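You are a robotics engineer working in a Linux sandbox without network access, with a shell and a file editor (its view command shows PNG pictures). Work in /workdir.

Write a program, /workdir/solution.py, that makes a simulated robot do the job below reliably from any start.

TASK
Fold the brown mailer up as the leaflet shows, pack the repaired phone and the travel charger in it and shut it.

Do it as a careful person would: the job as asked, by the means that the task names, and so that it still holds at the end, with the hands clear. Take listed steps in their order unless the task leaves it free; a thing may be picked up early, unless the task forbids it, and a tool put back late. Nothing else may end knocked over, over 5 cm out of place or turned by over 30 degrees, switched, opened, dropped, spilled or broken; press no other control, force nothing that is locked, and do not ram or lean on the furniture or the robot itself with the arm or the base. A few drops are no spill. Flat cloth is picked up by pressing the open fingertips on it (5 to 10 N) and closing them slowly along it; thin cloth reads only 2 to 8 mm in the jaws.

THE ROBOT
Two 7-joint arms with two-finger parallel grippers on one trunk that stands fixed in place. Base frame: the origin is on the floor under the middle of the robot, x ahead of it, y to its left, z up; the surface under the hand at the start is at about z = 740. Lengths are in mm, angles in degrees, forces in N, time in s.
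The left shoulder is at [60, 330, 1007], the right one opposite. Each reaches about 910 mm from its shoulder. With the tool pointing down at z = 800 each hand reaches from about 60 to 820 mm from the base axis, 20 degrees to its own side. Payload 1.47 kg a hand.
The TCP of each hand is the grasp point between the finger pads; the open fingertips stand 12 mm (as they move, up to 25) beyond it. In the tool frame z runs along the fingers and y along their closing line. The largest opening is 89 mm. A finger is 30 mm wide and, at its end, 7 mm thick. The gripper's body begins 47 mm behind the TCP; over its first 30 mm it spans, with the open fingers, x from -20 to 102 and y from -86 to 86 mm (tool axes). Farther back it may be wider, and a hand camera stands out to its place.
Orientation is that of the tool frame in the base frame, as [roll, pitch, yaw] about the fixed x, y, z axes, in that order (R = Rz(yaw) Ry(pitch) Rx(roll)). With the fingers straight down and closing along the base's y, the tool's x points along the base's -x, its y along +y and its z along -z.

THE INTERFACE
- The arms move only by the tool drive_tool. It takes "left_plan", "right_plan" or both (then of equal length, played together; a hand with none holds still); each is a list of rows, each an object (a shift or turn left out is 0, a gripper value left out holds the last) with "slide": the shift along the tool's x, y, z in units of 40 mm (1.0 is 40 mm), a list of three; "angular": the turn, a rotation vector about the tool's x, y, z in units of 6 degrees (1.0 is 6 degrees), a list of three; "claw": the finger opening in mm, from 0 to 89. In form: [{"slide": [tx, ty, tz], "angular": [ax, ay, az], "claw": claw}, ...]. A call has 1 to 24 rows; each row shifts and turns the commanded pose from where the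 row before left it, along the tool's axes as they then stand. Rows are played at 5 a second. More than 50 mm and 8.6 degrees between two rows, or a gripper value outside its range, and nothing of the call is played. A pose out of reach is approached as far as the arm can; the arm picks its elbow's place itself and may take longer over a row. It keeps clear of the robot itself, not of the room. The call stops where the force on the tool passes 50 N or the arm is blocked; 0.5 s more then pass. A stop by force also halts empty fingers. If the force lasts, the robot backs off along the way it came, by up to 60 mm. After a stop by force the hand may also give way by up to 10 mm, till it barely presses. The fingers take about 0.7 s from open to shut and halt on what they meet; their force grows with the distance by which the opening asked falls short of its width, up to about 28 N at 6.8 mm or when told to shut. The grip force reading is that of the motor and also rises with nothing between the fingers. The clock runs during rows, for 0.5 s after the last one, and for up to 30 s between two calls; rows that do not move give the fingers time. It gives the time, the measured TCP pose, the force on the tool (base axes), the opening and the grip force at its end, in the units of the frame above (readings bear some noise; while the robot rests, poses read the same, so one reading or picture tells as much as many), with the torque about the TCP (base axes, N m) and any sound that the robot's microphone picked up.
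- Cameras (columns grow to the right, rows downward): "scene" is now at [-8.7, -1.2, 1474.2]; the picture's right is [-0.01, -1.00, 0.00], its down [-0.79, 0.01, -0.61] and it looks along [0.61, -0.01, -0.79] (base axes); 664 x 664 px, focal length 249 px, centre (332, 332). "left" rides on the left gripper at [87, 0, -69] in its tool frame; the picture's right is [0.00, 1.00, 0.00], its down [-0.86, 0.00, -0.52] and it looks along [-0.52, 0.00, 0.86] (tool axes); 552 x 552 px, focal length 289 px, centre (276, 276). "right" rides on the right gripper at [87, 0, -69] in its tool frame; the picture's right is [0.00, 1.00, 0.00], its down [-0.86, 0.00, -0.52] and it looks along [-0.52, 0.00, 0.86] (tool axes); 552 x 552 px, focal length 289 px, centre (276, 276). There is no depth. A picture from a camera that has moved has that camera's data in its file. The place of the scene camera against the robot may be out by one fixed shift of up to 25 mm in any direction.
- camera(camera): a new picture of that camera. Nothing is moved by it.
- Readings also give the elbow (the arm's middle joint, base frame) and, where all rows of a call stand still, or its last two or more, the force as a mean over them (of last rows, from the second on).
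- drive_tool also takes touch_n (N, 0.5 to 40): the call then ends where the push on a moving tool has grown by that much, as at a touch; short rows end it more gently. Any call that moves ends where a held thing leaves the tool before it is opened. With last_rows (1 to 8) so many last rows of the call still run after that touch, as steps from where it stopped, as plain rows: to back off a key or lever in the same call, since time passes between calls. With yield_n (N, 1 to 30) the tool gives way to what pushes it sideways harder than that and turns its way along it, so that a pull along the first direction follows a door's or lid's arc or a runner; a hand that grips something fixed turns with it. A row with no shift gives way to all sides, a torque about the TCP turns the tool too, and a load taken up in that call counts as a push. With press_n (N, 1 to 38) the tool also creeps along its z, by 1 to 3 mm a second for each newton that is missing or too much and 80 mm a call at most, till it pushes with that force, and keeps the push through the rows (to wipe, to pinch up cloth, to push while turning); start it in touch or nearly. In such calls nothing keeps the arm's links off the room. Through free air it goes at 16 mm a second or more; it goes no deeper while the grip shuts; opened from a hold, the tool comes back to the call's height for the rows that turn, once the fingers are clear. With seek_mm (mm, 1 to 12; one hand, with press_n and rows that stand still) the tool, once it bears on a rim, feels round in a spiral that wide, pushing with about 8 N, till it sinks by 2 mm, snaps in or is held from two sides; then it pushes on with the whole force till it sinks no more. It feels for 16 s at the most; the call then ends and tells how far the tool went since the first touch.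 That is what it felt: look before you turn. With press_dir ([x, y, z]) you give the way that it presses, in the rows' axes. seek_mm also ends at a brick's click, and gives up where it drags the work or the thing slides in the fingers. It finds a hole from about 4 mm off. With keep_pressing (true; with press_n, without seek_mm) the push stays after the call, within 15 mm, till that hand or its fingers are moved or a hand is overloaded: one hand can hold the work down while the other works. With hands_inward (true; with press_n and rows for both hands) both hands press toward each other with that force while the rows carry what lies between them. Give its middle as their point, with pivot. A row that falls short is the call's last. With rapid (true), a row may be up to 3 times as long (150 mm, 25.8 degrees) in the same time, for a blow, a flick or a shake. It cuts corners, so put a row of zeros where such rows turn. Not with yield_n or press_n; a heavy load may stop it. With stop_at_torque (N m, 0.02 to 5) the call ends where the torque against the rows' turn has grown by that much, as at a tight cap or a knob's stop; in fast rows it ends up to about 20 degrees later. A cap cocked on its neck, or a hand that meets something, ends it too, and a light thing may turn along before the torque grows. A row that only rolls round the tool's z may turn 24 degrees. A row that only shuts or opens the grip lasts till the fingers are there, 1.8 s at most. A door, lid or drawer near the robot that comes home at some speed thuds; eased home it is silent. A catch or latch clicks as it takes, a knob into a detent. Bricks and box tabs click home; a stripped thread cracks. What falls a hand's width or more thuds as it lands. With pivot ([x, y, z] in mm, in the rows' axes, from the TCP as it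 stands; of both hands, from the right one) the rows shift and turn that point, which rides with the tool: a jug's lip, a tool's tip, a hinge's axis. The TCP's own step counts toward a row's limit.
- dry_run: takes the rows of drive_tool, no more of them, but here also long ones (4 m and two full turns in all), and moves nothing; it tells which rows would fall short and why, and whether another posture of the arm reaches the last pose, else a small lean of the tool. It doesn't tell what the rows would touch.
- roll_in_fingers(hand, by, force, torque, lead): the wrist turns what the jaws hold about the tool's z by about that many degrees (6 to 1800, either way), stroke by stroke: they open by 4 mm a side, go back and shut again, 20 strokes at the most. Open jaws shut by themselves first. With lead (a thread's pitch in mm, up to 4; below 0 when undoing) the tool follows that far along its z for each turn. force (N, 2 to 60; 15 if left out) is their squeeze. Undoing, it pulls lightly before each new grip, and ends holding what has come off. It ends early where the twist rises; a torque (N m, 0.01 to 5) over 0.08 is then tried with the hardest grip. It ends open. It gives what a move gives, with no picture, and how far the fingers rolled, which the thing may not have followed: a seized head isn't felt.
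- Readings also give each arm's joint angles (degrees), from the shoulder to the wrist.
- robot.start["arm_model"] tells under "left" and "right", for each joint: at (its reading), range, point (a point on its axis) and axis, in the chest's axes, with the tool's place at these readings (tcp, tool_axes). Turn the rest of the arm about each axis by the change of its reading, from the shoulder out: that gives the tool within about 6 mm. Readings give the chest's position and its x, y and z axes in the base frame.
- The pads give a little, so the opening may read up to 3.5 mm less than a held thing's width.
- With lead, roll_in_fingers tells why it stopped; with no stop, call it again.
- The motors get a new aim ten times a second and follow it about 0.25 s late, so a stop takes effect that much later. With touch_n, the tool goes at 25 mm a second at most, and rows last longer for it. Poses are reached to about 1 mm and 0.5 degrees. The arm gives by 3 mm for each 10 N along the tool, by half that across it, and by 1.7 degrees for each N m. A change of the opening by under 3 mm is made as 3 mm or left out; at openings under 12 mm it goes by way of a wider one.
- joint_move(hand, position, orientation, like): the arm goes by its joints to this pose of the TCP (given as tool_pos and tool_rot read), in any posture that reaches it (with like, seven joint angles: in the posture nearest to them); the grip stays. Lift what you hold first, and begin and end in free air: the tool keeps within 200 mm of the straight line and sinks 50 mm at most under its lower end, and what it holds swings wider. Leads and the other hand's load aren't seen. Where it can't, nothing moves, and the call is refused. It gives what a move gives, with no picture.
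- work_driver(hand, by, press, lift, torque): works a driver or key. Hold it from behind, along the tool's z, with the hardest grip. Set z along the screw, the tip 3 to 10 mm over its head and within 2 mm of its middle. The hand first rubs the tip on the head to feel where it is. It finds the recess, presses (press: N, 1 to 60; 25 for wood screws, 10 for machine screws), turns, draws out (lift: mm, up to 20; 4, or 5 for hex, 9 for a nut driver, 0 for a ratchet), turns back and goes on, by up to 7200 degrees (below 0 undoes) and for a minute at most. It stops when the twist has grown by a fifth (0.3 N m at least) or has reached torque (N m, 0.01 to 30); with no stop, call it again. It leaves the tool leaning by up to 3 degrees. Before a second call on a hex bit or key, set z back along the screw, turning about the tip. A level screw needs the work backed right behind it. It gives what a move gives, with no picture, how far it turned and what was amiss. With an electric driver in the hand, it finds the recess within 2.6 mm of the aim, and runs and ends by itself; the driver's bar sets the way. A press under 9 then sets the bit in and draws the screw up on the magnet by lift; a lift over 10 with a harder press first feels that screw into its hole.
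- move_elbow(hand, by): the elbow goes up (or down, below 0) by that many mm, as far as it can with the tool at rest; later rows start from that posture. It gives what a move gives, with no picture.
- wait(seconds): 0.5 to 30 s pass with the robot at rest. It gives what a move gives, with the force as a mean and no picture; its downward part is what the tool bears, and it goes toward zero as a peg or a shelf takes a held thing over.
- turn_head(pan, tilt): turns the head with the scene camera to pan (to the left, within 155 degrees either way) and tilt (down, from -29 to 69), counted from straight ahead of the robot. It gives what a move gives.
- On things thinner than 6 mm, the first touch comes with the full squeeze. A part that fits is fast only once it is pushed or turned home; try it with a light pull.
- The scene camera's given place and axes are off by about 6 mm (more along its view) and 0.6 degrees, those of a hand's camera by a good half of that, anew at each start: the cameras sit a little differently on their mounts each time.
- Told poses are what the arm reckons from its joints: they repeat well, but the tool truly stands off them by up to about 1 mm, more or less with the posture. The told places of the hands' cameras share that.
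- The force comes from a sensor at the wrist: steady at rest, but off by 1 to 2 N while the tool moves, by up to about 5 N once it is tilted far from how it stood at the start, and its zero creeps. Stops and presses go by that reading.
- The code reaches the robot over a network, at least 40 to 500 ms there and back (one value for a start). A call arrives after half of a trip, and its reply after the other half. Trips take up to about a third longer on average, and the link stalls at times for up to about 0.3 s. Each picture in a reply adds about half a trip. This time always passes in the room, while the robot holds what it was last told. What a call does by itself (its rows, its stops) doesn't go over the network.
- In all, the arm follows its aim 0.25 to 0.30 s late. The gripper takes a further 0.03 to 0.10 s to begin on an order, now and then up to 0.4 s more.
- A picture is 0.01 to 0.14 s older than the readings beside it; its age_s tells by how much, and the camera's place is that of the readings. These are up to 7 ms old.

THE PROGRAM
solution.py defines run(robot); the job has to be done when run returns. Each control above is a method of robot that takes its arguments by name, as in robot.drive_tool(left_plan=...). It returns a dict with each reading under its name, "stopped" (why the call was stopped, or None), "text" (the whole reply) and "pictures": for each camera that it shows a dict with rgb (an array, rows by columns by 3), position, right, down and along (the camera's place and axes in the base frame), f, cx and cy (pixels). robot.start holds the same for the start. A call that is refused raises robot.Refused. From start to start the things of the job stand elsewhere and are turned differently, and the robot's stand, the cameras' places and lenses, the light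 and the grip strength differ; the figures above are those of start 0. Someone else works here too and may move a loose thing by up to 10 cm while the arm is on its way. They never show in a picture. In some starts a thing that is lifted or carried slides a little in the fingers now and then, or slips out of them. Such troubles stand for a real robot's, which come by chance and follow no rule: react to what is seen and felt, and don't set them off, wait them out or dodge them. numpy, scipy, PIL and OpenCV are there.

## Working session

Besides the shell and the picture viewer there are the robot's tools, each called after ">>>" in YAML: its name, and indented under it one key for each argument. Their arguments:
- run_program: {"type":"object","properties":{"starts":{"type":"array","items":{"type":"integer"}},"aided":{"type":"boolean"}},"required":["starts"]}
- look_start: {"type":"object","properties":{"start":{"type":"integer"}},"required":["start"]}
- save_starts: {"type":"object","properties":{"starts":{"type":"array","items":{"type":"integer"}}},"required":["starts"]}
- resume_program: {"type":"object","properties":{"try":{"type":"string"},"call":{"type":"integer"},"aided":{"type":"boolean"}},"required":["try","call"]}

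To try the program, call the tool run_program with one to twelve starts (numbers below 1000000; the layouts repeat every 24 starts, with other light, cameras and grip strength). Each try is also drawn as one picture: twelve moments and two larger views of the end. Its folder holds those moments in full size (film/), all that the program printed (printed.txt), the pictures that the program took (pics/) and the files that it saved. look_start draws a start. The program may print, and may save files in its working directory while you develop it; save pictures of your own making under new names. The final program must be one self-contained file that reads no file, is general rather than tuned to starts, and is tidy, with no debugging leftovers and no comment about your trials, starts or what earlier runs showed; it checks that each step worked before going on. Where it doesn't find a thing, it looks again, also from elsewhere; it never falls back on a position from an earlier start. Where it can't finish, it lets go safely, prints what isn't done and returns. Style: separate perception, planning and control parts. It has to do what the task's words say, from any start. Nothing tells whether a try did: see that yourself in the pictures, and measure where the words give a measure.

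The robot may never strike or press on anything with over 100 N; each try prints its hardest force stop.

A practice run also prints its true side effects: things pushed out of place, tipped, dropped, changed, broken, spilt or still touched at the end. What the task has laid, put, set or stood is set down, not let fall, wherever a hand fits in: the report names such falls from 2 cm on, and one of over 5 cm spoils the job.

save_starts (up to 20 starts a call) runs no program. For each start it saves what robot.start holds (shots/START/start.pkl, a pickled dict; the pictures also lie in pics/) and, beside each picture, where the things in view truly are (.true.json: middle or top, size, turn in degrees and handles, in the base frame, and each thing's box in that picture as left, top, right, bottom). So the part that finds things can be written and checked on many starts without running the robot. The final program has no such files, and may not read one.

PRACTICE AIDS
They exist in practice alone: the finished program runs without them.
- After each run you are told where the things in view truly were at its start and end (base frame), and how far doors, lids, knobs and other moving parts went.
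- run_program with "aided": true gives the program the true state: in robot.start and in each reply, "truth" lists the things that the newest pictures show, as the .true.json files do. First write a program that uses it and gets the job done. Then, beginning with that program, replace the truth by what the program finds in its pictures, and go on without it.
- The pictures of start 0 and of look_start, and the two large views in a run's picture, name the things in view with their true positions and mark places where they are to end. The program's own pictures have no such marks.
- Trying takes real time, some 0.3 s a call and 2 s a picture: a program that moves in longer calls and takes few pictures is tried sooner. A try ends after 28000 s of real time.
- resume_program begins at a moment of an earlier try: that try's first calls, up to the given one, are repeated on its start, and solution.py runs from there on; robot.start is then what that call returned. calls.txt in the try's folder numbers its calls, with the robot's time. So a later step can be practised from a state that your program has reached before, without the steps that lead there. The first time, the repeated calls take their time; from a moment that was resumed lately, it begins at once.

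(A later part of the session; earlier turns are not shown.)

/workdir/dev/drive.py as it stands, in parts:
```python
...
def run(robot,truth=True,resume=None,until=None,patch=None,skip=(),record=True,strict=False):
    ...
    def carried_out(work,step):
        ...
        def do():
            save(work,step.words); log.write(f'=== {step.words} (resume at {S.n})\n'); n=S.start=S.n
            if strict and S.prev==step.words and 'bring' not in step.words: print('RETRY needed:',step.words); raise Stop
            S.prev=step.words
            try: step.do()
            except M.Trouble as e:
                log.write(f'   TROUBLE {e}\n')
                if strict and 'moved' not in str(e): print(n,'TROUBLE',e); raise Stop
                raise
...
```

>>> run_program:
  starts: [12]
  aided: true

```text
start 12: the program ran to its end; ended at 19 s after 10 calls; force stops 0; side effects: post phone is still touched; picture: runs/063_start12/film.png
truly, at the start (base frame, mm): brown mailer middle [623.0, 78.0, 741.0], turned 29.0 degrees; repaired phone middle [699.0, -265.0, 748.0], turned -5.0 degrees; brown mailer inside top [621.0, 82.0, 743.0], turned 29.0 degrees; travel charger middle [714.0, -73.0, 750.0], turned -22.0 degrees; brown mailer back wall middle [580.0, 154.0, 741.0], turned to -0.0 degrees (shut 90.0, open 0.0); brown mailer lid middle [538.0, 228.0, 741.0], turned to -0.0 degrees (shut 90.0, open 0.0); brown mailer right back ear middle [686.0, 212.0, 741.0], turned to 0.0 degrees (shut 90.0, open 0.0); brown mailer right lid wing middle [634.0, 283.0, 741.0], turned to 0.0 degrees (shut 90.0, open 0.0); brown mailer tuck flap middle [498.0, 300.0, 741.0], turned to -0.0 degrees (shut 90.0, open 0.0); brown mailer left lid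 wing middle [443.0, 175.0, 741.0], turned to 0.0 degrees (shut 90.0, open 0.0); brown mailer left back ear middle [477.0, 94.0, 741.0], turned to 0.0 degrees (shut 90.0, open 0.0); brown mailer right outer wall middle [736.0, 141.0, 741.0], turned to -0.0 degrees (shut 90.0, open 0.0); brown mailer right wall top middle [765.0, 158.0, 741.0], turned to 0.0 degrees (shut 90.0, open 0.0); brown mailer left outer wall middle [511.0, 15.0, 741.0], turned to -0.0 degrees (shut 90.0, open 0.0); brown mailer front wall middle [666.0, 3.0, 741.0], turned to 0.0 degrees (shut 90.0, open 0.0); brown mailer right inner wall middle [794.0, 174.0, 741.0], turned to 0.0 degrees (shut 90.0, open 0.0)
truly, at the end (base frame, mm): brown mailer middle [623.0, 78.0, 741.0], turned 29.0 degrees; repaired phone middle [633.0, -255.0, 748.0], turned -9.0 degrees; brown mailer inside top [621.0, 82.0, 743.0], turned 29.0 degrees; travel charger middle [714.0, -73.0, 750.0], turned -22.0 degrees; brown mailer left front ear middle [561.0, -55.0, 741.0], turned to -0.0 degrees (shut 90.0, open 0.0); brown mailer front wall middle [666.0, 3.0, 741.0], turned to 0.0 degrees (shut 90.0, open 0.0); brown mailer tuck flap middle [498.0, 300.0, 741.0], turned to -0.0 degrees (shut 90.0, open 0.0); leaflet middle [953.0, -115.0, 873.0], turned -106.0 degrees; brown mailer left lid wing middle [443.0, 175.0, 741.0], turned to 0.0 degrees (shut 90.0, open 0.0); brown mailer lid middle [538.0, 228.0, 741.0], turned to -0.0 degrees (shut 90.0, open 0.0); brown mailer right front ear middle [770.0, 62.0, 741.0], turned to -0.0 degrees (shut 90.0, open 0.0); brown mailer left outer wall middle [511.0, 15.0, 741.0], turned to -0.0 degrees (shut 90.0, open 0.0); brown mailer left wall top middle [481.0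, -2.0, 741.0], turned to 0.0 degrees (shut 90.0, open 0.0); brown mailer left inner wall middle [452.0, -18.0, 741.0], turned to 0.0 degrees (shut 90.0, open 0.0); brown mailer right lid wing middle [634.0, 283.0, 741.0], turned to 0.0 degrees (shut 90.0, open 0.0); brown mailer left back ear middle [477.0, 94.0, 741.0], turned to 0.0 degrees (shut 90.0, open 0.0)
truly, parts that move: brown mailer back wall turns from 90 (shut) to 0 (open) degrees: -0 at the start, -0 to -0 on the way, -0 at the end; brown mailer lid turns from 90 (shut) to 0 (open) degrees: -0 at the start, -0 to -0 on the way, -0 at the end; brown mailer right back ear turns from 90 (shut) to 0 (open) degrees: 0 at the start, 0 to 0 on the way, 0 at the end; brown mailer right lid wing turns from 90 (shut) to 0 (open) degrees: 0 at the start, 0 to 0 on the way, 0 at the end; brown mailer tuck flap turns from 90 (shut) to 0 (open) degrees: -0 at the start, -0 to -0 on the way, -0 at the end; brown mailer left lid wing turns from 90 (shut) to 0 (open) degrees: 0 at the start, 0 to 0 on the way, 0 at the end; brown mailer left back ear turns from 90 (shut) to 0 (open) degrees: 0 at the start, 0 to 0 on the way, 0 at the end; brown mailer right outer wall turns from 90 (shut) to 0 (open) degrees: -0 at the start, -0 to -0 on the way, -0 at the end
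0 find the mailer, the phone and the charger: 
4 TROUBLE the fingers came down on the phone
10 calls, 16 s
```

```bash
cd /workdir; tail -9 runs/063_start12/log.txt | cut -c1-200; sed -n 5,10p runs/063_start12/calls.txt; sed -n 19,24p runs/060_start2/calls.txt
```

```text
5 t12 take:103 drive r[ 359.7 -389.7  220. ] w89 F[0.3 0.  0. ] box=(0,0,0) 
6 t14 take:103 joint r[ 699.5 -265.2  145. ] w89 F[ 0.2  0.2 -0.5] q[-21  45  41  74 -29  72 -64]  
7 t14 view:28 camer  
   SEEN 4 find_thing phone [ 699. -265.   -5.] (0.0s)
8 t16 take:111 drive r[ 698.2 -264.1   55.5] w77 F[ 0.  -0.3  0.8]  
9 t16 view:28 camer  
   SEEN 5 find_thing phone [ 699. -265.   -5.] (0.0s)
10 t19 take:111 drive r[ 699.4 -265.    15.8] w77 F[ 0.1 -0.1  0.5] phone=(633,-255,8,-9,t0) touch
   TROUBLE the fingers came down on the phone
5 11.6 s drive_tool
6 14.5 s joint_move
7 14.7 s camera
8 16.1 s drive_tool
9 16.2 s camera
10 19.0 s drive_tool
19 41.8 s joint_move
20 42.0 s camera
21 43.4 s drive_tool
22 45.9 s drive_tool
23 47.2 s drive_tool
24 48.8 s drive_tool
```

```bash
cd /workdir; python3 - <<'EOF'
p=open('dev/drive.py').read()
p=p.replace("if strict and 'moved' not in str(e):","if strict and not('phone' in str(e) or 'charger' in str(e) or 'slipped' in str(e)):")
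p=p.replace("and 'bring' not in step.words: print('RETRY","and 'bring' not in step.words and 'pack' not in step.words: print('RETRY")
open('dev/drive.py','w').write(p)
EOF
cd dev; python3 smoke.py x
```

```text
undefined: ['View', 'Sight']
```

>>> run_program:
  starts: [12]
  aided: true

```text
start 12: the program ran to its end; ended at 458 s after 230 calls; force stops 1, the hardest at 66 N; side effects: mailer is still touched; mailer left side is still touched; picture: runs/064_start12/film.png
truly, at the start (base frame, mm): brown mailer middle [623.0, 78.0, 741.0], turned 29.0 degrees; repaired phone middle [699.0, -265.0, 748.0], turned -5.0 degrees; brown mailer inside top [621.0, 82.0, 743.0], turned 29.0 degrees; travel charger middle [714.0, -73.0, 750.0], turned -22.0 degrees; brown mailer back wall middle [580.0, 154.0, 741.0], turned to -0.0 degrees (shut 90.0, open 0.0); brown mailer lid middle [538.0, 228.0, 741.0], turned to -0.0 degrees (shut 90.0, open 0.0); brown mailer right back ear middle [686.0, 212.0, 741.0], turned to 0.0 degrees (shut 90.0, open 0.0); brown mailer right lid wing middle [634.0, 283.0, 741.0], turned to 0.0 degrees (shut 90.0, open 0.0); brown mailer tuck flap middle [498.0, 300.0, 741.0], turned to -0.0 degrees (shut 90.0, open 0.0); brown mailer left lid wing middle [443.0, 175.0, 741.0], turned to 0.0 degrees (shut 90.0, open 0.0); brown mailer left back ear middle [477.0, 94.0, 741.0], turned to 0.0 degrees (shut 90.0, open 0.0); brown mailer right outer wall middle [736.0, 141.0, 741.0], turned to -0.0 degrees (shut 90.0, open 0.0); brown mailer right wall top middle [765.0, 158.0, 741.0], turned to 0.0 degrees (shut 90.0, open 0.0); brown mailer left outer wall middle [511.0, 15.0, 741.0], turned to -0.0 degrees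 (shut 90.0, open 0.0); brown mailer front wall middle [666.0, 3.0, 741.0], turned to 0.0 degrees (shut 90.0, open 0.0); brown mailer right inner wall middle [794.0, 174.0, 741.0], turned to 0.0 degrees (shut 90.0, open 0.0)
truly, at the end (base frame, mm): brown mailer middle [448.0, -5.0, 741.0], turned -89.0 degrees; repaired phone middle [659.0, -260.0, 748.0], turned -5.0 degrees; brown mailer inside top [452.0, -5.0, 743.0], turned -89.0 degrees; travel charger middle [560.0, -259.0, 750.0], turned -22.0 degrees; brown mailer back wall middle [510.0, -3.0, 772.0], turned to 79.5 degrees (shut 90.0, open 0.0); brown mailer left outer wall middle [445.0, 124.0, 742.0], turned to 0.0 degrees (shut 90.0, open 0.0); brown mailer left back ear middle [507.0, 117.0, 770.0], turned to -1.0 degrees (shut 90.0, open 0.0); brown mailer left wall top middle [444.0, 158.0, 742.0], turned to -0.0 degrees (shut 90.0, open 0.0); brown mailer front wall middle [361.0, -7.0, 742.0], turned to 0.1 degrees (shut 90.0, open 0.0); brown mailer left front ear middle [359.0, 113.0, 742.0], turned to 0.2 degrees (shut 90.0, open 0.0); brown mailer lid middle [524.0, -3.0, 856.0], turned to 1.3 degrees (shut 90.0, open 0.0); brown mailer left lid wing middle [522.0, 106.0, 856.0], turned to 0.2 degrees (shut 90.0, open 0.0); brown mailer left inner wall middle [443.0, 191.0, 742.0], turned to 0.0 degrees (shut 90.0, open 0.0); brown mailer right back ear middle [513.0, -123.0, 770.0], turned to -1.0 degrees (shut 90.0, open 0.0); brown mailer right outer wall middle [451.0, -134.0, 742.0], turned to 0.0 degrees (shut 90.0, open 0.0); brown mailer right lid wing middle [527.0, -112.0, 856.0], turned to 0.2 degrees (shut 90.0, open 0.0)
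truly, parts that move: brown mailer back wall turns from 90 (shut) to 0 (open) degrees: -0 at the start, -0 to 102.3 on the way, 79.5 at the end; brown mailer lid turns from 90 (shut) to 0 (open) degrees: -0 at the start, -0.5 to 14.6 on the way, 1.3 at the end; brown mailer right back ear turns from 90 (shut) to 0 (open) degrees: 0 at the start, -1 to 0.1 on the way, -1 at the end; brown mailer right lid wing turns from 90 (shut) to 0 (open) degrees: 0 at the start, 0 to 0.2 on the way, 0.2 at the end; brown mailer tuck flap turns from 90 (shut) to 0 (open) degrees: -0 at the start, -0 to 1.7 on the way, 1.4 at the end; brown mailer left lid wing turns from 90 (shut) to 0 (open) degrees: 0 at the start, 0 to 0.2 on the way, 0.2 at the end; brown mailer left back ear turns from 90 (shut) to 0 (open) degrees: 0 at the start, -4.9 to 0.1 on the way, -1 at the end; brown mailer right outer wall turns from 90 (shut) to 0 (open) degrees: -0 at the start, -0 to 2.5 on the way, 0 at the end
0 find the mailer, the phone and the charger: 
89 bring the mailer to the hands: 
101 measure the mailer: 
117 loosen the back wall: B=17
152 raise the back wall: B=80
199 loosen the front wall: 
RETRY needed: loosen the front wall
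230 calls, 505 s
```

```bash
cd /workdir; L=runs/064_start12/log.txt; grep "find_mailer" $L | awk '{print $4,$5,$6,$7}' | tr '\n' ' '; echo; sed -n '/^118 /,/^148 /p;/^156 /,/^162 /p;/^166 /,/^172 /p;/^199 /,$p' $L | grep -v "camer\|SEEN\| look:" | cut -d' ' -f1,3- | cut -c1-175
```

```text
[623. 78. 29.] (0.0s) [623. 78. 29.] (0.0s) [623. 78. 29.] (0.0s) [498. 66. 26.] (0.0s) [500. 66. 25.] (0.0s) [453. 75. -17.] (0.0s) [448. 77. -40.] (0.0s) [423. 105. -86.] (0.0s) [456. -8. -89.] (0.0s) 
118 hold_down:43 joint l[259.5  -9.7 160. ] w89 F[-0.   0.9  0.3] q[-47  19  61 113  -9  84  21]  
119 hold_down:43 drive l[11.  89.8 11.6] w89 F[-0.1  0.2 -0.3]  
120 hold_down:43 drive l[10.7 90.1  9.5] w89 F[0.7 0.  0.7]  touch
121 hold_down:43 drive l[ 9.8 90.   8.3] w89 F[ 7.  -6.3 27.1]  
122 hold_down:43 drive l[11.4 89.7  8.2] w90 F[ 0.4  4.9 27.1]  
123 hold_down:43 drive l[11.4 89.6  7.9] w90 F[ 0.8  4.6 31.5]  
124 hold_down:43 drive l[11.4 89.5  7.9] w90 F[ 0.9  5.4 32.8]  
125 hold_down:43 drive l[11.4 89.6  7.8] w90 F[ 1.8  4.5 34.9]  
130 lift_front_edge:185 drive r[256.5  -9.3 180.2] w50 F[-0.1  0.2 -0.1] [lF[ 2  4 35]]  
131 lift_front_edge:185 joint r[259.4  14.6 162.5] w50 F[ 0.1 -0.  -0.2] q[  6 -11   3 137   0  48  98] [lF[ 2  4 35]]  
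132 lift_front_edge:186 drive r[ 30.2 -97.1  13.2] w50 F[-0.2  0.1  0.2] [lF[ 2  4 35]]  
133 lift_front_edge:186 drive r[ 30.2 -98.3   3.2] w50 F[0.3 0.1 0.6] [lF[ 2  4 35]]  touch
134 lift_front_edge:187 drive r[ 29.6 -91.4   3.1] w51 F[ 1.5 -4.3  4.2] [lF[ 2  4 35]]  
135 lift_front_edge:188 drive r[ 29.6 -91.2   3.1] w51 F[-1.7 -5.9 -0.3] [lF[ 2  4 35]]  
136 lift_front_edge:188 drive r[ 29.6 -90.9   3. ] w52 F[ 1.2 -9.1  3.8] [lF[ 2  4 34]]  
137 lift_front_edge:188 drive r[ 29.6 -90.9   3. ] w52 F[-1.  -9.6  2.1] [lF[ 2  4 34]]  
138 lift_front_edge:192 drive r[ 30.1 -20.  142.4] w52 F[ 1.6 -8.4  8.1] [lF[ 2  5 34]] F=9 B=50 LO=3 RO=2 box=(0,21,0) tilt=50 
139 lift_front_edge:192 drive r[ 30.1 -14.  146.5] w52 F[ 2.9 -7.7  7.5] [lF[ 2  5 34]] F=10 B=52 box=(0,22,0) tilt=52 
140 lift_front_edge:193 wait [lF[ 2  5 34]]  
141 lift_front_edge:195 drive r[ 31.1 -63.8 161.4] w50 F[ 0.2 -0.  -0.1] [lF[ 2  4 35]] F=0 B=17 LO=2 box=(0,2,0) tilt=17 
142 free_hands:53 drive r[259.2 -51.3 161.7] w50 F[-0.2  0.   0. ] [lF[ 2  4 34]]  
143 free_hands:53 drive l[14.1 85.7  8.5] w90 F[-2.1  4.4  8.3] box=(-1,-1,0) 
144 free_hands:53 drive l[13.8 85.4  8.8] w90 F[-0.5  1.6  4.4] box=(-2,-1,0) 
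145 free_hands:53 drive l[14. 85.  9.] w89 F[-0.4  1.   3.5] RO=1 
146 free_hands:53 drive l[15.5 83.8 13.2] w89 F[ 0.3  0.3 -0.3] LO=1 
147 free_hands:53 drive l[260.2  19.7 150.5] w89 F[0.1 0.2 0.1]  
156 hold_down:43 drive l[ 18.9 -22.8   6.2] w89 F[ 4.6 -4.3 19.7]  
157 hold_down:43 drive l[ 19.1 -22.8   6.2] w89 F[ 1.  -0.8 18.4]  
158 hold_down:43 drive l[ 19.1 -22.8   6.2] w89 F[ 2.1 -1.4 20.6]  
166 raise_back:222 drive r[ 61.6   7.9 184.6] w0 F[0.  0.5 0.5] [lF[ 2 -1 21]] B=102 L=9 T=2 
167 raise_back:223 wait [lF[ 2 -1 20]]  
168 raise_back:224 drive r[ 61.1 202.6 124.1] w0 F[-0.6 -0.2  0. ] [lF[ 2 -1 21]] B=51 L=1 T=1 
169 raise_back:225 drive r[259.7  20.  167.6] w0 F[-0.3 -0.2 -0.3] [lF[ 2  0 20]]  
170 hold_down:42 drive l[ 24.  -21.7   6.7] w89 F[-0.1 -0.1  3. ] LO=0 RO=0 box=(-2,-1,0) 
171 hold_down:42 drive l[ 25.2 -23.    7.3] w89 F[ 0.2 -0.3  0.3]  
172 hold_down:42 drive l[ 25.4 -22.8  12.9] w89 F[ 0.3 -0.3  0.3]  
=== the front wall (resume at 199)
200 hold_down:42 drive l[193.8  -5.2   7.8] w89 F[-0.   1.2  2.2] box=(-0,-3,0) 
201 hold_down:42 drive l[193.9  -5.5   7.8] w89 F[-0.1 -0.1  0.9]  
202 hold_down:42 drive l[194.   -6.1  13.5] w89 F[-0.2 -0.1 -0.4]  
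203 hold_down:42 drive l[260.1  -8.7 149.9] w89 F[-0.2  0.2 -0.4]  
204 hold_down:43 joint l[259.7 -10.1 159.9] w89 F[0.8 0.  0. ] q[ -91   41  110  137  -42   67 -134]  
205 hold_down:43 drive l[50.2 11.6 12.3] w89 F[-0.1  0.2  0.3]  
206 hold_down:43 drive l[51.  12.5  2.8] w89 F[0.2 0.4 0.6]  touch
207 hold_down:43 drive l[49.6 12.4  2.1] w90 F[ 8.3 -3.3 32.9]  
208 hold_down:43 drive l[50.5 12.5  2.4] w90 F[ 2.1  5.7 30.1]  
209 hold_down:43 drive l[51.2 12.2  2.1] w90 F[ 2.4  5.9 33.8]  
210 hold_down:43 drive l[51.2 12.2  2.1] w90 F[ 0.2  6.7 32.7]  
211 hold_down:43 drive l[51.3 12.2  2.1] w90 F[ 0.9  6.1 35. ]  
216 lift_front_edge:185 drive r[256.3  -7.  180.5] w50 F[-0.2 -0.2 -0.4] [lF[ 1  6 35]] box=(0,0,0) 
217 lift_front_edge:185 joint r[259.2  15.2 162.2] w50 F[-0.1 -0.1 -0.3] q[  8 -12   1 139  -1  48  99] [lF[ 2  6 35]]  
218 lift_front_edge:186 drive r[ 45.9 -99.5  13.4] w50 F[-0.1 -0.2  0.2] [lF[ 2  6 35]]  
219 lift_front_edge:186 drive r[ 45.1 -99.5   3. ] w50 F[ 0.3 -0.5  1.1] [lF[ 1  6 35]]  touch
220 lift_front_edge:187 drive r[ 45.1 -98.1   2.4] w52 F[ -0.1 -12.2   5.8] [lF[ 1  6 34]]  
221 lift_front_edge:188 drive r[ 45.1 -98.2   2.5] w52 F[ -0.9 -11.4   2.4] [lF[ 1  6 35]]  
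222 lift_front_edge:192 drive r[ 45.5 -39.1  58.3] w50 F[ 0.2  0.2 -0.3] [lF[ 2  5 35]]  
223 lift_front_edge:193 wait [lF[ 2  6 35]]  
224 lift_front_edge:195 drive r[ 44.4 -79.4 131.8] w50 F[ 0.2  0.1 -0.1] [lF[ 2  5 36]]  
=== the front wall (resume at 230)
```

```bash
cd /workdir; ls; wc -l src/*.py dev/*.py; cat src/p1_model.py
```

```text
dev
pics
runs
shots
solution.py
src
start0
   241 src/p1_model.py
   239 src/p3_plan.py
   237 src/p4_control.py
   462 src/p5_job.py
   138 dev/drive.py
    12 dev/fing.py
    14 dev/geo.py
    49 dev/kin.py
   137 dev/lib0.py
   165 dev/lib1.py
    96 dev/model.py
    10 dev/mont.py
    11 dev/o1.py
    22 dev/ortho.py
    32 dev/plan.py
    51 dev/smoke.py
    91 dev/steps.py
    99 dev/steps2.py
   119 dev/steps3.py
    93 dev/steps4.py
     7 dev/summ.py
     7 dev/t1.py
    22 dev/t2.py
    15 dev/t3.py
     9 dev/t4.py
    27 dev/t5.py
    16 dev/t6.py
    16 dev/t7.py
     7 dev/t8.py
  2444 total
"""Folds the brown mailer as its leaflet shows, packs the phone and the charger, and shuts it.

Lengths are in mm, angles in degrees, forces in N. The mailer's frame has its origin on the bench
under the middle of the base, y toward the lid and x toward the right side wall.
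"""
import re
from collections import namedtuple
from contextlib import contextmanager
from functools import cache, partial
from itertools import islice, permutations

import cv2
import numpy as np
from scipy.spatial.transform import Rotation


class Trouble(Exception):
    """Something did not go as planned; the step may be tried again."""


# ======================================================================== geometry

def vec(*values):
    return np.array(values, float)


def unit(v):
    return v / np.linalg.norm(v, axis=-1, keepdims=True)


def rot(axis, degrees):
    axis = np.eye(3)['xyz'.index(axis)] if isinstance(axis, str) else unit(vec(*axis))
    cross = np.array([[0, -axis[2], axis[1]], [axis[2], 0, -axis[0]], [-axis[1], axis[0], 0]])
    angle = np.radians(degrees)
    return np.eye(3) + np.sin(angle) * cross + (1 - np.cos(angle)) * cross @ cross


def turn_between(a, b):
    """The rotation vector, in degrees about the axes a, that leads to the axes b."""
    return np.degrees(Rotation.from_matrix(a.T @ b).as_rotvec())


def heading(degrees):
    return rot('z', degrees)[:, 0]


def wrap(degrees, period=360):
    return (degrees + period / 2) % period - period / 2


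def ramp(x, xs, ys):
    return float(np.interp(x, xs, ys))


def span(first, last, step):
    """Evenly spaced values from first to last, both included, at most step apart."""
    return np.linspace(first, last, int(np.ceil(abs(last - first) / step)) + 1)


def rectangle(x0, x1, y0, y1):
    return [(x0, y0), (x1, y0), (x1, y1), (x0, y1)]


def within(points, outline, margin=0):
    """Which points lie in a convex outline, or less than the margin outside it."""
    corners = np.array(outline, float)
    sides = unit(np.roll(corners, -1, 0) - corners)
    offsets = points[..., None, :2] - corners
    left = sides[:, 0] * offsets[..., 1] - sides[:, 1] * offsets[..., 0]
    return (left >= -margin).all(-1) | (left <= margin).all(-1)


BENCH = 740.0
UP = vec(0, 0, 1)


class Frame:
    """A place (x, y, yaw) on the bench. A flipped frame mirrors x, so that one plan serves both hands."""

    def __init__(self, place, flipped=False):
        sign = -1 if flipped else 1
        self.origin = vec(place[0], place[1], BENCH)
        self.axes = rot('z', place[2]) @ np.diag([sign, 1, 1])
        self.jaws = np.diag([1, sign, 1])

    def point_out(self, point):
        return self.origin + point @ self.axes.T

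    def point_in(self, point):
        return (point - self.origin) @ self.axes

    def pose_out(self, point, axes):
        return self.point_out(point), self.axes @ axes @ self.jaws

    def pose_in(self, point, axes):
        return self.point_in(point), self.axes.T @ axes @ self.jaws


WORLD = Frame((0, 0, 0))


# ======================================================================== models

CARD = 2.7
SIDES = {'right': 1, 'left': -1}
Panel = namedtuple('Panel', 'parent hinge axis outline')


def mailer_panels():
    """The panels of the flat blank, each with the crease that joins it to its parent."""
    panels = {
        'base': Panel(None, None, None, rectangle(-98.3, 98.3, -56.5, 56.5)),
        'front': Panel('base', (0, -56.5), (-1, 0), rectangle(-95, 95, -117, -56.5)),
        'back': Panel('base', (0, 56.5), (1, 0), rectangle(-95, 95, 56.5, 117.4)),
        'lid': Panel('back', (0, 117.4), (1, 0), rectangle(-87, 87, 117.4, 227.2)),
        'tuck': Panel('lid', (0, 227.2), (1, 0), [(-80, 227.2), (80, 227.2), (80, 262), (74, 276), (60, 281.5),
                                                  (-60, 281.5), (-74, 276), (-80, 262)]),
    }
    ear = [(95, 59.5), (147, 59.5), (147, 101), (124, 113.4), (95, 114.4)]
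    for side, sign in SIDES.items():
        for name, parent, outline in (
                ('front ear', 'front', [(x, -y) for x, y in ear]),
                ('back ear', 'back', ear),
                ('outer', 'base', rectangle(98.3, 159.3, -58, 58)),
                ('top', f'{side} outer', rectangle(159.3, 166.1, -56, 56)),
                ('inner', f'{side} top', [(166.1, -55.5), (226.3, -52.5), (226.3, 52.5), (166.1, 55.5)]),
                ('wing', 'lid', [(87, 120.5), (105, 127), (125, 145), (137, 168), (137, 203), (87, 220)])):
            outline = [(sign * x, y) for x, y in outline]
            panels[f'{side} {name}'] = Panel(parent, (outline[0][0], 0), (0, -sign), outline)
    return panels


PANELS = mailer_panels()


def panel_poses(folds):
    """Each panel's middle plane in the mailer's frame, for the given fold angles."""
    poses = {'base': (np.eye(3), UP * CARD / 2)}
    for name, panel in PANELS.items():
        if panel.parent:
            axes, origin = poses[panel.parent]
            turn, hinge = rot((*panel.axis, 0), folds.get(name, 0)), vec(*panel.hinge, 0)
            poses[name] = axes @ turn, origin + axes @ (hinge - turn @ hinge)
    return poses


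# The mailer's state: its place (x, y, yaw) and the angles of its folds.
Mailer = namedtuple('Mailer', 'place folds')

# A thing to pack: its size, the axis by which it is held in the mailer, and its seat (x, y, yaw) there.
Thing = namedtuple('Thing', 'name size held_across seat')
PHONE = Thing('phone', (49, 114, 16), 0, (-22.5, -1, 90))
CHARGER = Thing('charger', (38, 52, 20), 1, (59, -1, 0))

WIDE = 89


def finger_reach(width):
    """How far the fingertips stand beyond the TCP; they swing on 55 mm links."""
    return np.sqrt(55 ** 2 - (width / 2 - 9) ** 2) - 29.7


def shut_fingers():
    """Points on the surface of the shut fingers, from the middle of their tips, in tool axes."""
    profile = [(0, 0), (6.5, 0), (7, -11), (13, -11), (13, -43)]
    rim = np.vstack([np.linspace(a, b, 14) for a, b in zip(profile, profile[1:])])
    return np.array([(x, sign * y, z) for x in span(-15, 15, 4) for sign in (1, -1) for y, z in rim])


SHUT_FINGERS = shut_fingers()


class Arm:
    """The kinematics of one arm, from the robot's own description of it."""

    def __init__(self, start, name):
        model, chest = start['arm_model'][name], np.array(start['chest position'])
        self.outward = -SIDES[name]
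        self.home = np.array(model['at'])
        self.low, self.high = np.array(model['range']).T
        self.points, self.axes = np.array(model['point']) + chest, unit(np.array(model['axis']))
        self.tool = np.array(model['tcp']) + chest, np.array(model['tool_axes']).T
        self.shoulder = self.points[0]

    def forward(self, joints):
        """The TCP, the tool's axes, and each joint's point and axis."""
        turn, shift, points, axes = np.eye(3), np.zeros(3), [], []
        for point, axis, angle in zip(self.points, self.axes, joints - self.home):
            points.append(turn @ point + shift)
            axes.append(turn @ axis)
            step = rot(axis, angle)
            shift, turn = shift + turn @ (point - step @ point), turn @ step
        return turn @ self.tool[0] + shift, turn @ self.tool[1], np.array(points), np.array(axes)

    def solve(self, pose, joints, swing):
        """Joints near the given ones for a pose, with the elbow swung outward by that angle; or None."""
        for _ in range(40):
            tcp, tool_axes, points, axes = self.forward(joints)
            line = points[5] - points[0]
            normal = rot(line, -self.outward * swing) @ unit(np.cross(line, UP))
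            error = np.r_[(pose[0] - tcp) / 200, Rotation.from_matrix(pose[1] @ tool_axes.T).as_rotvec(),
                          (points[0] - points[3]) @ normal / 300]
            if np.linalg.norm(error) < 5e-3:
                return joints
            elbow = np.r_[np.cross(axes[:3], points[3] - points[:3]) @ normal / 300, np.zeros(4)]
            jacobian = np.r_[np.cross(axes, tcp - points).T / 200, axes.T, [elbow]]
            step = jacobian.T @ np.linalg.solve(jacobian @ jacobian.T + 0.002 * np.eye(7), error)
            joints = joints + np.degrees(step) * min(1, 0.5 / np.abs(step).max())
        return None

    def follow(self, poses, swing):
        """The joints for each of the poses in turn, or None if one is out of reach."""
        point, axes = poses[0]
        wrist = point - 200 * axes[:, 2] - self.shoulder
        twist = 75 * np.sign(swing)
        joints = vec(-self.outward * np.degrees(np.arctan2(wrist[1], wrist[0])) - twist, 6 + swing, twist,
                     132, -swing, 57, 0)
        _, now, _, joint_axes = self.forward(joints)
        joints[6] = (np.degrees(np.arctan2(axes[:, 0] @ now[:, 1], axes[:, 0] @ now[:, 0]))
                     * np.sign(joint_axes[6] @ now[:, 2]))
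        path = []
        for pose in poses:
            joints = self.solve(pose, joints, swing)
            if joints is None:
                return None
            path.append(joints)
        path = np.array(path)
        return path - 360 * np.round((path.max(0) + path.min(0) - self.low - self.high) / 720)

    def postures(self, poses, swings):
        """(cost, first joints) for the postures that follow all the poses, the most comfortable first."""
        found = []
        for swing in swings:
            path = self.follow(poses, swing)
            margin = -1 if path is None else np.minimum(path - self.low, self.high - path).min()
            if margin > 0:
                cost = 4 * max(0, 32 - margin) + 0.4 * abs(swing - 20) + 2 * max(0, 26 - path[:, 5].min())
                found.append((cost, path[0]))
        return sorted(found, key=lambda posture: posture[0])
```

```bash
cd /workdir; cat src/p3_plan.py
```

```text
# ======================================================================== planning
# Plans for the mailer are for the right hand, in the mailer's frame; the left hand takes them mirrored.

class Aim(namedtuple('Aim', 'point axes width pad', defaults=(0, 0))):
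    """A pose of the hand, given by its fingertips: their middle (pad 0) or the edge of one pad (1 or -1)."""

    def moved(self, x=0, y=0, z=0):
        return self._replace(point=self.point + vec(x, y, z))

    def drawn_back(self, distance):
        return self._replace(point=self.point - self.axes[:, 2] * distance)

    def opened(self, width):
        """The same pose of the TCP with another opening."""
        shift = fingertip(width, self.pad) - fingertip(self.width, self.pad)
        return self._replace(point=self.point + self.axes @ shift, width=width)

    def turned(self, turn, pivot):
        return self._replace(point=pivot + turn @ (self.point - pivot), axes=turn @ self.axes)

    def aside(self, y=-10, z=160):
        """The same attitude at the place beside the mailer where the arm is free to change its posture."""
        return self._replace(point=vec(260, y, z))


def fingertip(width, pad):
    return vec(0, pad * width / 2, finger_reach(width))


def tool(toward, lean, camera):
    """Axes of a hand that leans from upright toward an azimuth, with its camera on the given side."""
    z = -rot(heading(toward + 90), lean) @ UP
    camera = vec(*camera)
    x = unit(camera - z * (camera @ z))
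    return np.stack([x, np.cross(z, x), z], 1)


OUTWARD, INWARD, FORWARD, REARWARD = (1, 0, 0), (-1, 0, 0), (0, -1, 0), (0, 1, 0)


def arc(hinge, radius, angle, outward):
    return vec(*hinge) + radius * (np.cos(np.radians(angle)) * vec(*outward) + np.sin(np.radians(angle)) * UP)


def against(folds, name, spot, axes, gap=0):
    """The aim at which the shut fingers just touch a panel's outer face, near a spot of the flat blank."""
    panel_axes, origin = panel_poses(folds)[name]
    point = origin + panel_axes @ vec(*spot, 0)
    fingers = (point + SHUT_FINGERS @ axes.T - origin) @ panel_axes
    depth = fingers[within(fingers, PANELS[name].outline), 2].max()
    return Aim(point - panel_axes[:, 2] * (depth + CARD / 2 + gap), axes)


WALLS_UP = {'front': 84, 'back': 84}
TRAY = {'front': 89, 'back': 89}
REST = Aim(vec(390, -90, 220), tool(0, 0, REARWARD), WIDE)
LOOK_LOW = Aim(vec(120, -40, 190), tool(0, 15, FORWARD), WIDE)
LOOK_HIGH = Aim(vec(130, -10, 270), tool(0, 15, FORWARD), WIDE)
CALIBRATION = [Aim(vec(110, -50, 210), tool(0, 15, FORWARD), WIDE),
               Aim(vec(40, 20, 200), tool(0, 0, OUTWARD), WIDE),
               Aim(vec(60, 110, 200), tool(0, 10, heading(60)), WIDE)]
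HOLD_BACK = Aim(vec(10, 90, CARD), tool(90, 26, REARWARD), WIDE)
HOLD_FRONT_OF_BASE = Aim(vec(20, -22, CARD), tool(-90, 15, FORWARD), WIDE)
HOLD_BACK_OF_BASE = Aim(vec(50, 12, CARD), tool(0, 0, FORWARD), WIDE)
HOLD_FLAP = Aim(vec(195, 0, CARD), tool(0, 20, OUTWARD), WIDE)
HOLD_BASE = Aim(vec(40, -3, CARD), tool(0, 20, OUTWARD))
HOLD_RIM = Aim(vec(94.5, -5, 70), tool(0, 85, FORWARD))
PINCH_FRONT = Aim(vec(40, -56.5, 28), tool(0, 15, OUTWARD))
PINCH_SIDE = Aim(vec(95, -10, 25), tool(0, 0, FORWARD))


def front_edge(x):
    """One open finger just outside the flat front wall's edge."""
    return Aim(vec(x, -117, 0), tool(-90, 6, OUTWARD), 50, 1)


def under_lid(angle):
    """Raising the back wall from under the far end of the lid."""
    return Aim(arc((62, 56.5, CARD / 2), 190, angle, REARWARD),
               tool(8, ramp(angle, (5, 140), (60, 45)), (0, ramp(angle, (5, 50), (-0.3, 0)), 1)))


def on_front(angle):
    axes = rot('x', ramp(angle, (35, 70, 110), (12, 10, 0))) @ tool(0, 5, heading(8))
    return against({'front': angle}, 'front', (66, -105), axes)


def on_ear(wall, angle, gap=0):
    if wall == 'back':
        axes = tool(ramp(angle, (30, 130), (0, -20)), ramp(angle, (60, 140), (48, 35)),
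                    (ramp(angle, (30, 130), (0.15, -0.15)), -1, 0))
    else:
        axes = tool(0, 30, (0.15, -1, 0))
    name = f'right {wall} ear'
    return against({**WALLS_UP, name: angle}, name, (133, 82 if wall == 'back' else -82), axes, gap)


def on_lid_corner(back, lid, x=70):
    """Holding the lid's lower corner from the side, for these angles of the back wall and the lid."""
    return Aim(arc((x, 56.5, CARD / 2), 82, back, REARWARD), rot('x', back + lid - 90) @ tool(0, 86, UP))


def under_flap(angle):
    axes = tool(0, ramp(angle, (20, 90), (48, 28)), FORWARD) @ rot('z', ramp(angle, (30, 80), (25, 0)))
    spot = ramp(angle, (25, 90), (208, 202)), ramp(angle, (15, 80), (-30, -10))
    return against({'right outer': angle, 'right top': ramp(angle, (20, 90), (4, 10))}, 'right inner', spot, axes)


def rolling():
    """The inner finger takes the flap over and down into the tray, while the outer one backs the wall."""
    return [Aim(vec(x, -10, z), tool(0, lean, FORWARD), width, 1) for x, z, lean, width in (
        (88, 98, 26, 0), (76, 91, 24, 20), (66, 80, 22, 42), (62, 71, 20, 48), (61, 63, 18, 48), (60, 52, 10, 47),
        (60, 40, 3, 46), (61, 30, 0, 44))]


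def squeezing():
    """The fingers close on the rolled wall, down by its tabs."""
    return [Aim(vec(x, -10, z), tool(0, 0, FORWARD), width, 1) for x, z, width in (
        (66, 20, 36), (72, 12, 29), (77, 10, 24), (81, 10, 20), (85, 11, 16), (89, 12, 12), (91.5, 13, 8))]


def on_wing(angle, gap=0):
    lid = ramp(angle, (0, 15, 70, 110, 150), (3, 9, 5, 1, -3))
    axes = tool(ramp(angle, (0, 150), (10, -10)), 70, FORWARD)
    return against({**TRAY, 'lid': lid, 'right wing': angle}, 'right wing', (128, 178), axes, gap)


LID_CREASE = vec(0, 57, 62.2)
LID_LENGTH = 109.8


def on_tuck(lid, tuck):
    """Holding the tuck flap by its faces; both angles are from upright, toward the front."""
    crease = LID_CREASE + rot('x', lid) @ UP * LID_LENGTH
    return Aim(crease + rot('x', tuck) @ vec(10, 0, 24), rot('x', tuck) @ tool(0, 12, INWARD))


def shutting(lid):
    """The rear finger brings the lid down, while the front one bends the tuck flap in behind the front wall."""
    along = ramp(lid, (-45, 0, 32, 42, 54), (92, 88, 95, 95, 74))
    lean = ramp(lid, (-45, 0, 32, 42, 54, 70, 90), (-15, -8, -4, 0, 12, 24, 20))
    axes = rot('x', lean) @ tool(0, 0, INWARD)
    end = LID_CREASE + rot('x', lid) @ vec(10, CARD / 2, LID_LENGTH)
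    down = axes[:, 2] if lid < lean else -rot('x', lid) @ UP
    return Aim(end + down * (LID_LENGTH - along), axes, ramp(lid, (33, 42, 71, 77), (WIDE, 38, 38, 66)), 1)


# Plans for moving things about are in the base frame, with heights counted from the bench.

STATION = vec(450, 0, -90)
TURNING_SPOT = vec(475, 110)
MIDDLE = vec(0, 45, 0)
DRAG_SPOTS = (((190, 0), (-190, 0)), ((0, 205), (0, -88)), ((135, 0), (-190, 0)), ((190, 0), (-135, 0)))


def middle_of(place):
    return Frame(place).point_out(MIDDLE)[:2]


def place_around(middle, yaw):
    return vec(*(middle - (rot('z', yaw) @ MIDDLE)[:2]), yaw)


def between(place, goal, part):
    return place_around(middle_of(place) + (middle_of(goal) - middle_of(place)) * part,
                        place[2] + (goal[2] - place[2]) * part)


def next_place(place):
    """Where the blank goes next on its way to the station; a large turn is made where there is room for it."""
    turn = wrap(STATION[2] - place[2])
    spot, near = (TURNING_SPOT, 60) if abs(turn) > 30 else (middle_of(STATION), 150)
    return place_around(spot, place[2] + turn * (np.linalg.norm(middle_of(place) - spot) < near))


def dragging(place, goal, spot):
    """A fingertip presses on a spot of the blank and goes further than it, since the card lags behind."""
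    return [Aim(Frame(between(place, goal, part)).point_out(vec(*spot, CARD - BENCH)), tool(0, 0, (1, 0, 0)))
            for part in np.linspace(-0.14, 1.14, 17)]


def drag_ways(place):
    """The aims of each hand for the next stroke: one hand slides the blank, and it takes both to turn it."""
    goal = next_place(place)
    if goal[2] == place[2]:
        return {'left' if place[1] > 0 else 'right': dragging(place, goal, (0, 0))}
    for turn in range(66, 0, -6):
        end = place_around(middle_of(goal), place[2] + np.clip(goal[2] - place[2], -turn, turn))
        for pair in DRAG_SPOTS:
            for right, left in permutations([dragging(place, end, spot) for spot in pair]):
                if all(b.point[1] - a.point[1] > 160 and min(a.point[0], b.point[0]) > 315
                       for a, b in zip(right, left)):
                    return {'right': right, 'left': left}
    return {'right': dragging(place, place + vec(60, 0, 0), (0, 0))}


def route_cover(place):
    """Points that the blank passes over on its way to the station."""
    rim = np.vstack([np.linspace(a, b, 4) for panel in PANELS.values()
                     for a, b in zip(panel.outline, np.roll(panel.outline, -1, 0))])
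    rim, places = np.c_[rim, np.zeros(len(rim))], [place]
    for _ in range(3):
        places += [between(places[-1], next_place(places[-1]), part) for part in np.linspace(0, 1, 16)]
    return np.vstack([Frame(place).point_out(rim)[:, :2] for place in places])


def distance_to(thing, place, points):
    """How far the nearest of the points lies from a thing's outline."""
    offsets = np.abs((points - place[:2]) @ rot('z', place[2])[:2, :2]) - np.array(thing.size[:2]) / 2
    return np.linalg.norm(np.maximum(offsets, 0), axis=-1).min()


def outline_of(thing, place):
    half = np.array(thing.size[:2]) / 2
    grid = np.stack(np.meshgrid(span(-half[0], half[0], 8), span(-half[1], half[1], 8)), -1).reshape(-1, 2)
    return place[:2] + grid @ rot('z', place[2])[:2, :2].T


def parking_spots(thing, place, taken, arm):
    """Places for a thing that lie clear of the taken points and in easy reach, the nearest first."""
    spots = [vec(x, y, yaw) for x in span(340, 700, 20) for y in span(-440, 440, 20) for yaw in (place[2], 90)]
    spots = [spot for spot in spots if 330 < np.linalg.norm(spot[:2] - arm.shoulder[:2]) < 620
             and spot[1] * arm.outward > 0 and distance_to(thing, spot, taken) > 42]
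    return sorted(spots, key=lambda spot: np.linalg.norm(spot[:2] - place[:2]) + abs(spot[1])
                  + 0.5 * abs(wrap(spot[2] - place[2], 180)))


def grasps(thing, place, height, packing):
    """Ways to take a thing from above with the fingertips at a height, the upright ones first."""
    for lean in (0,) if packing else (0, 18, -18, 32, -32):
        for across in (thing.held_across,) if packing or thing.size[1] > WIDE - 20 else (0, 1):
            for camera in place[2] + 90 * across + vec(90, 270):
                point = vec(*place[:2], height + 15 * abs(np.sin(np.radians(lean))))
                yield Aim(point, tool(camera, lean, heading(camera)), thing.size[across])


def carried(aim, place, goal):
    """The aim that goes with a held thing from one place to another."""
    return aim.turned(rot('z', goal[2] - place[2]), vec(*place[:2], 0)).moved(*(goal[:2] - place[:2]))
```

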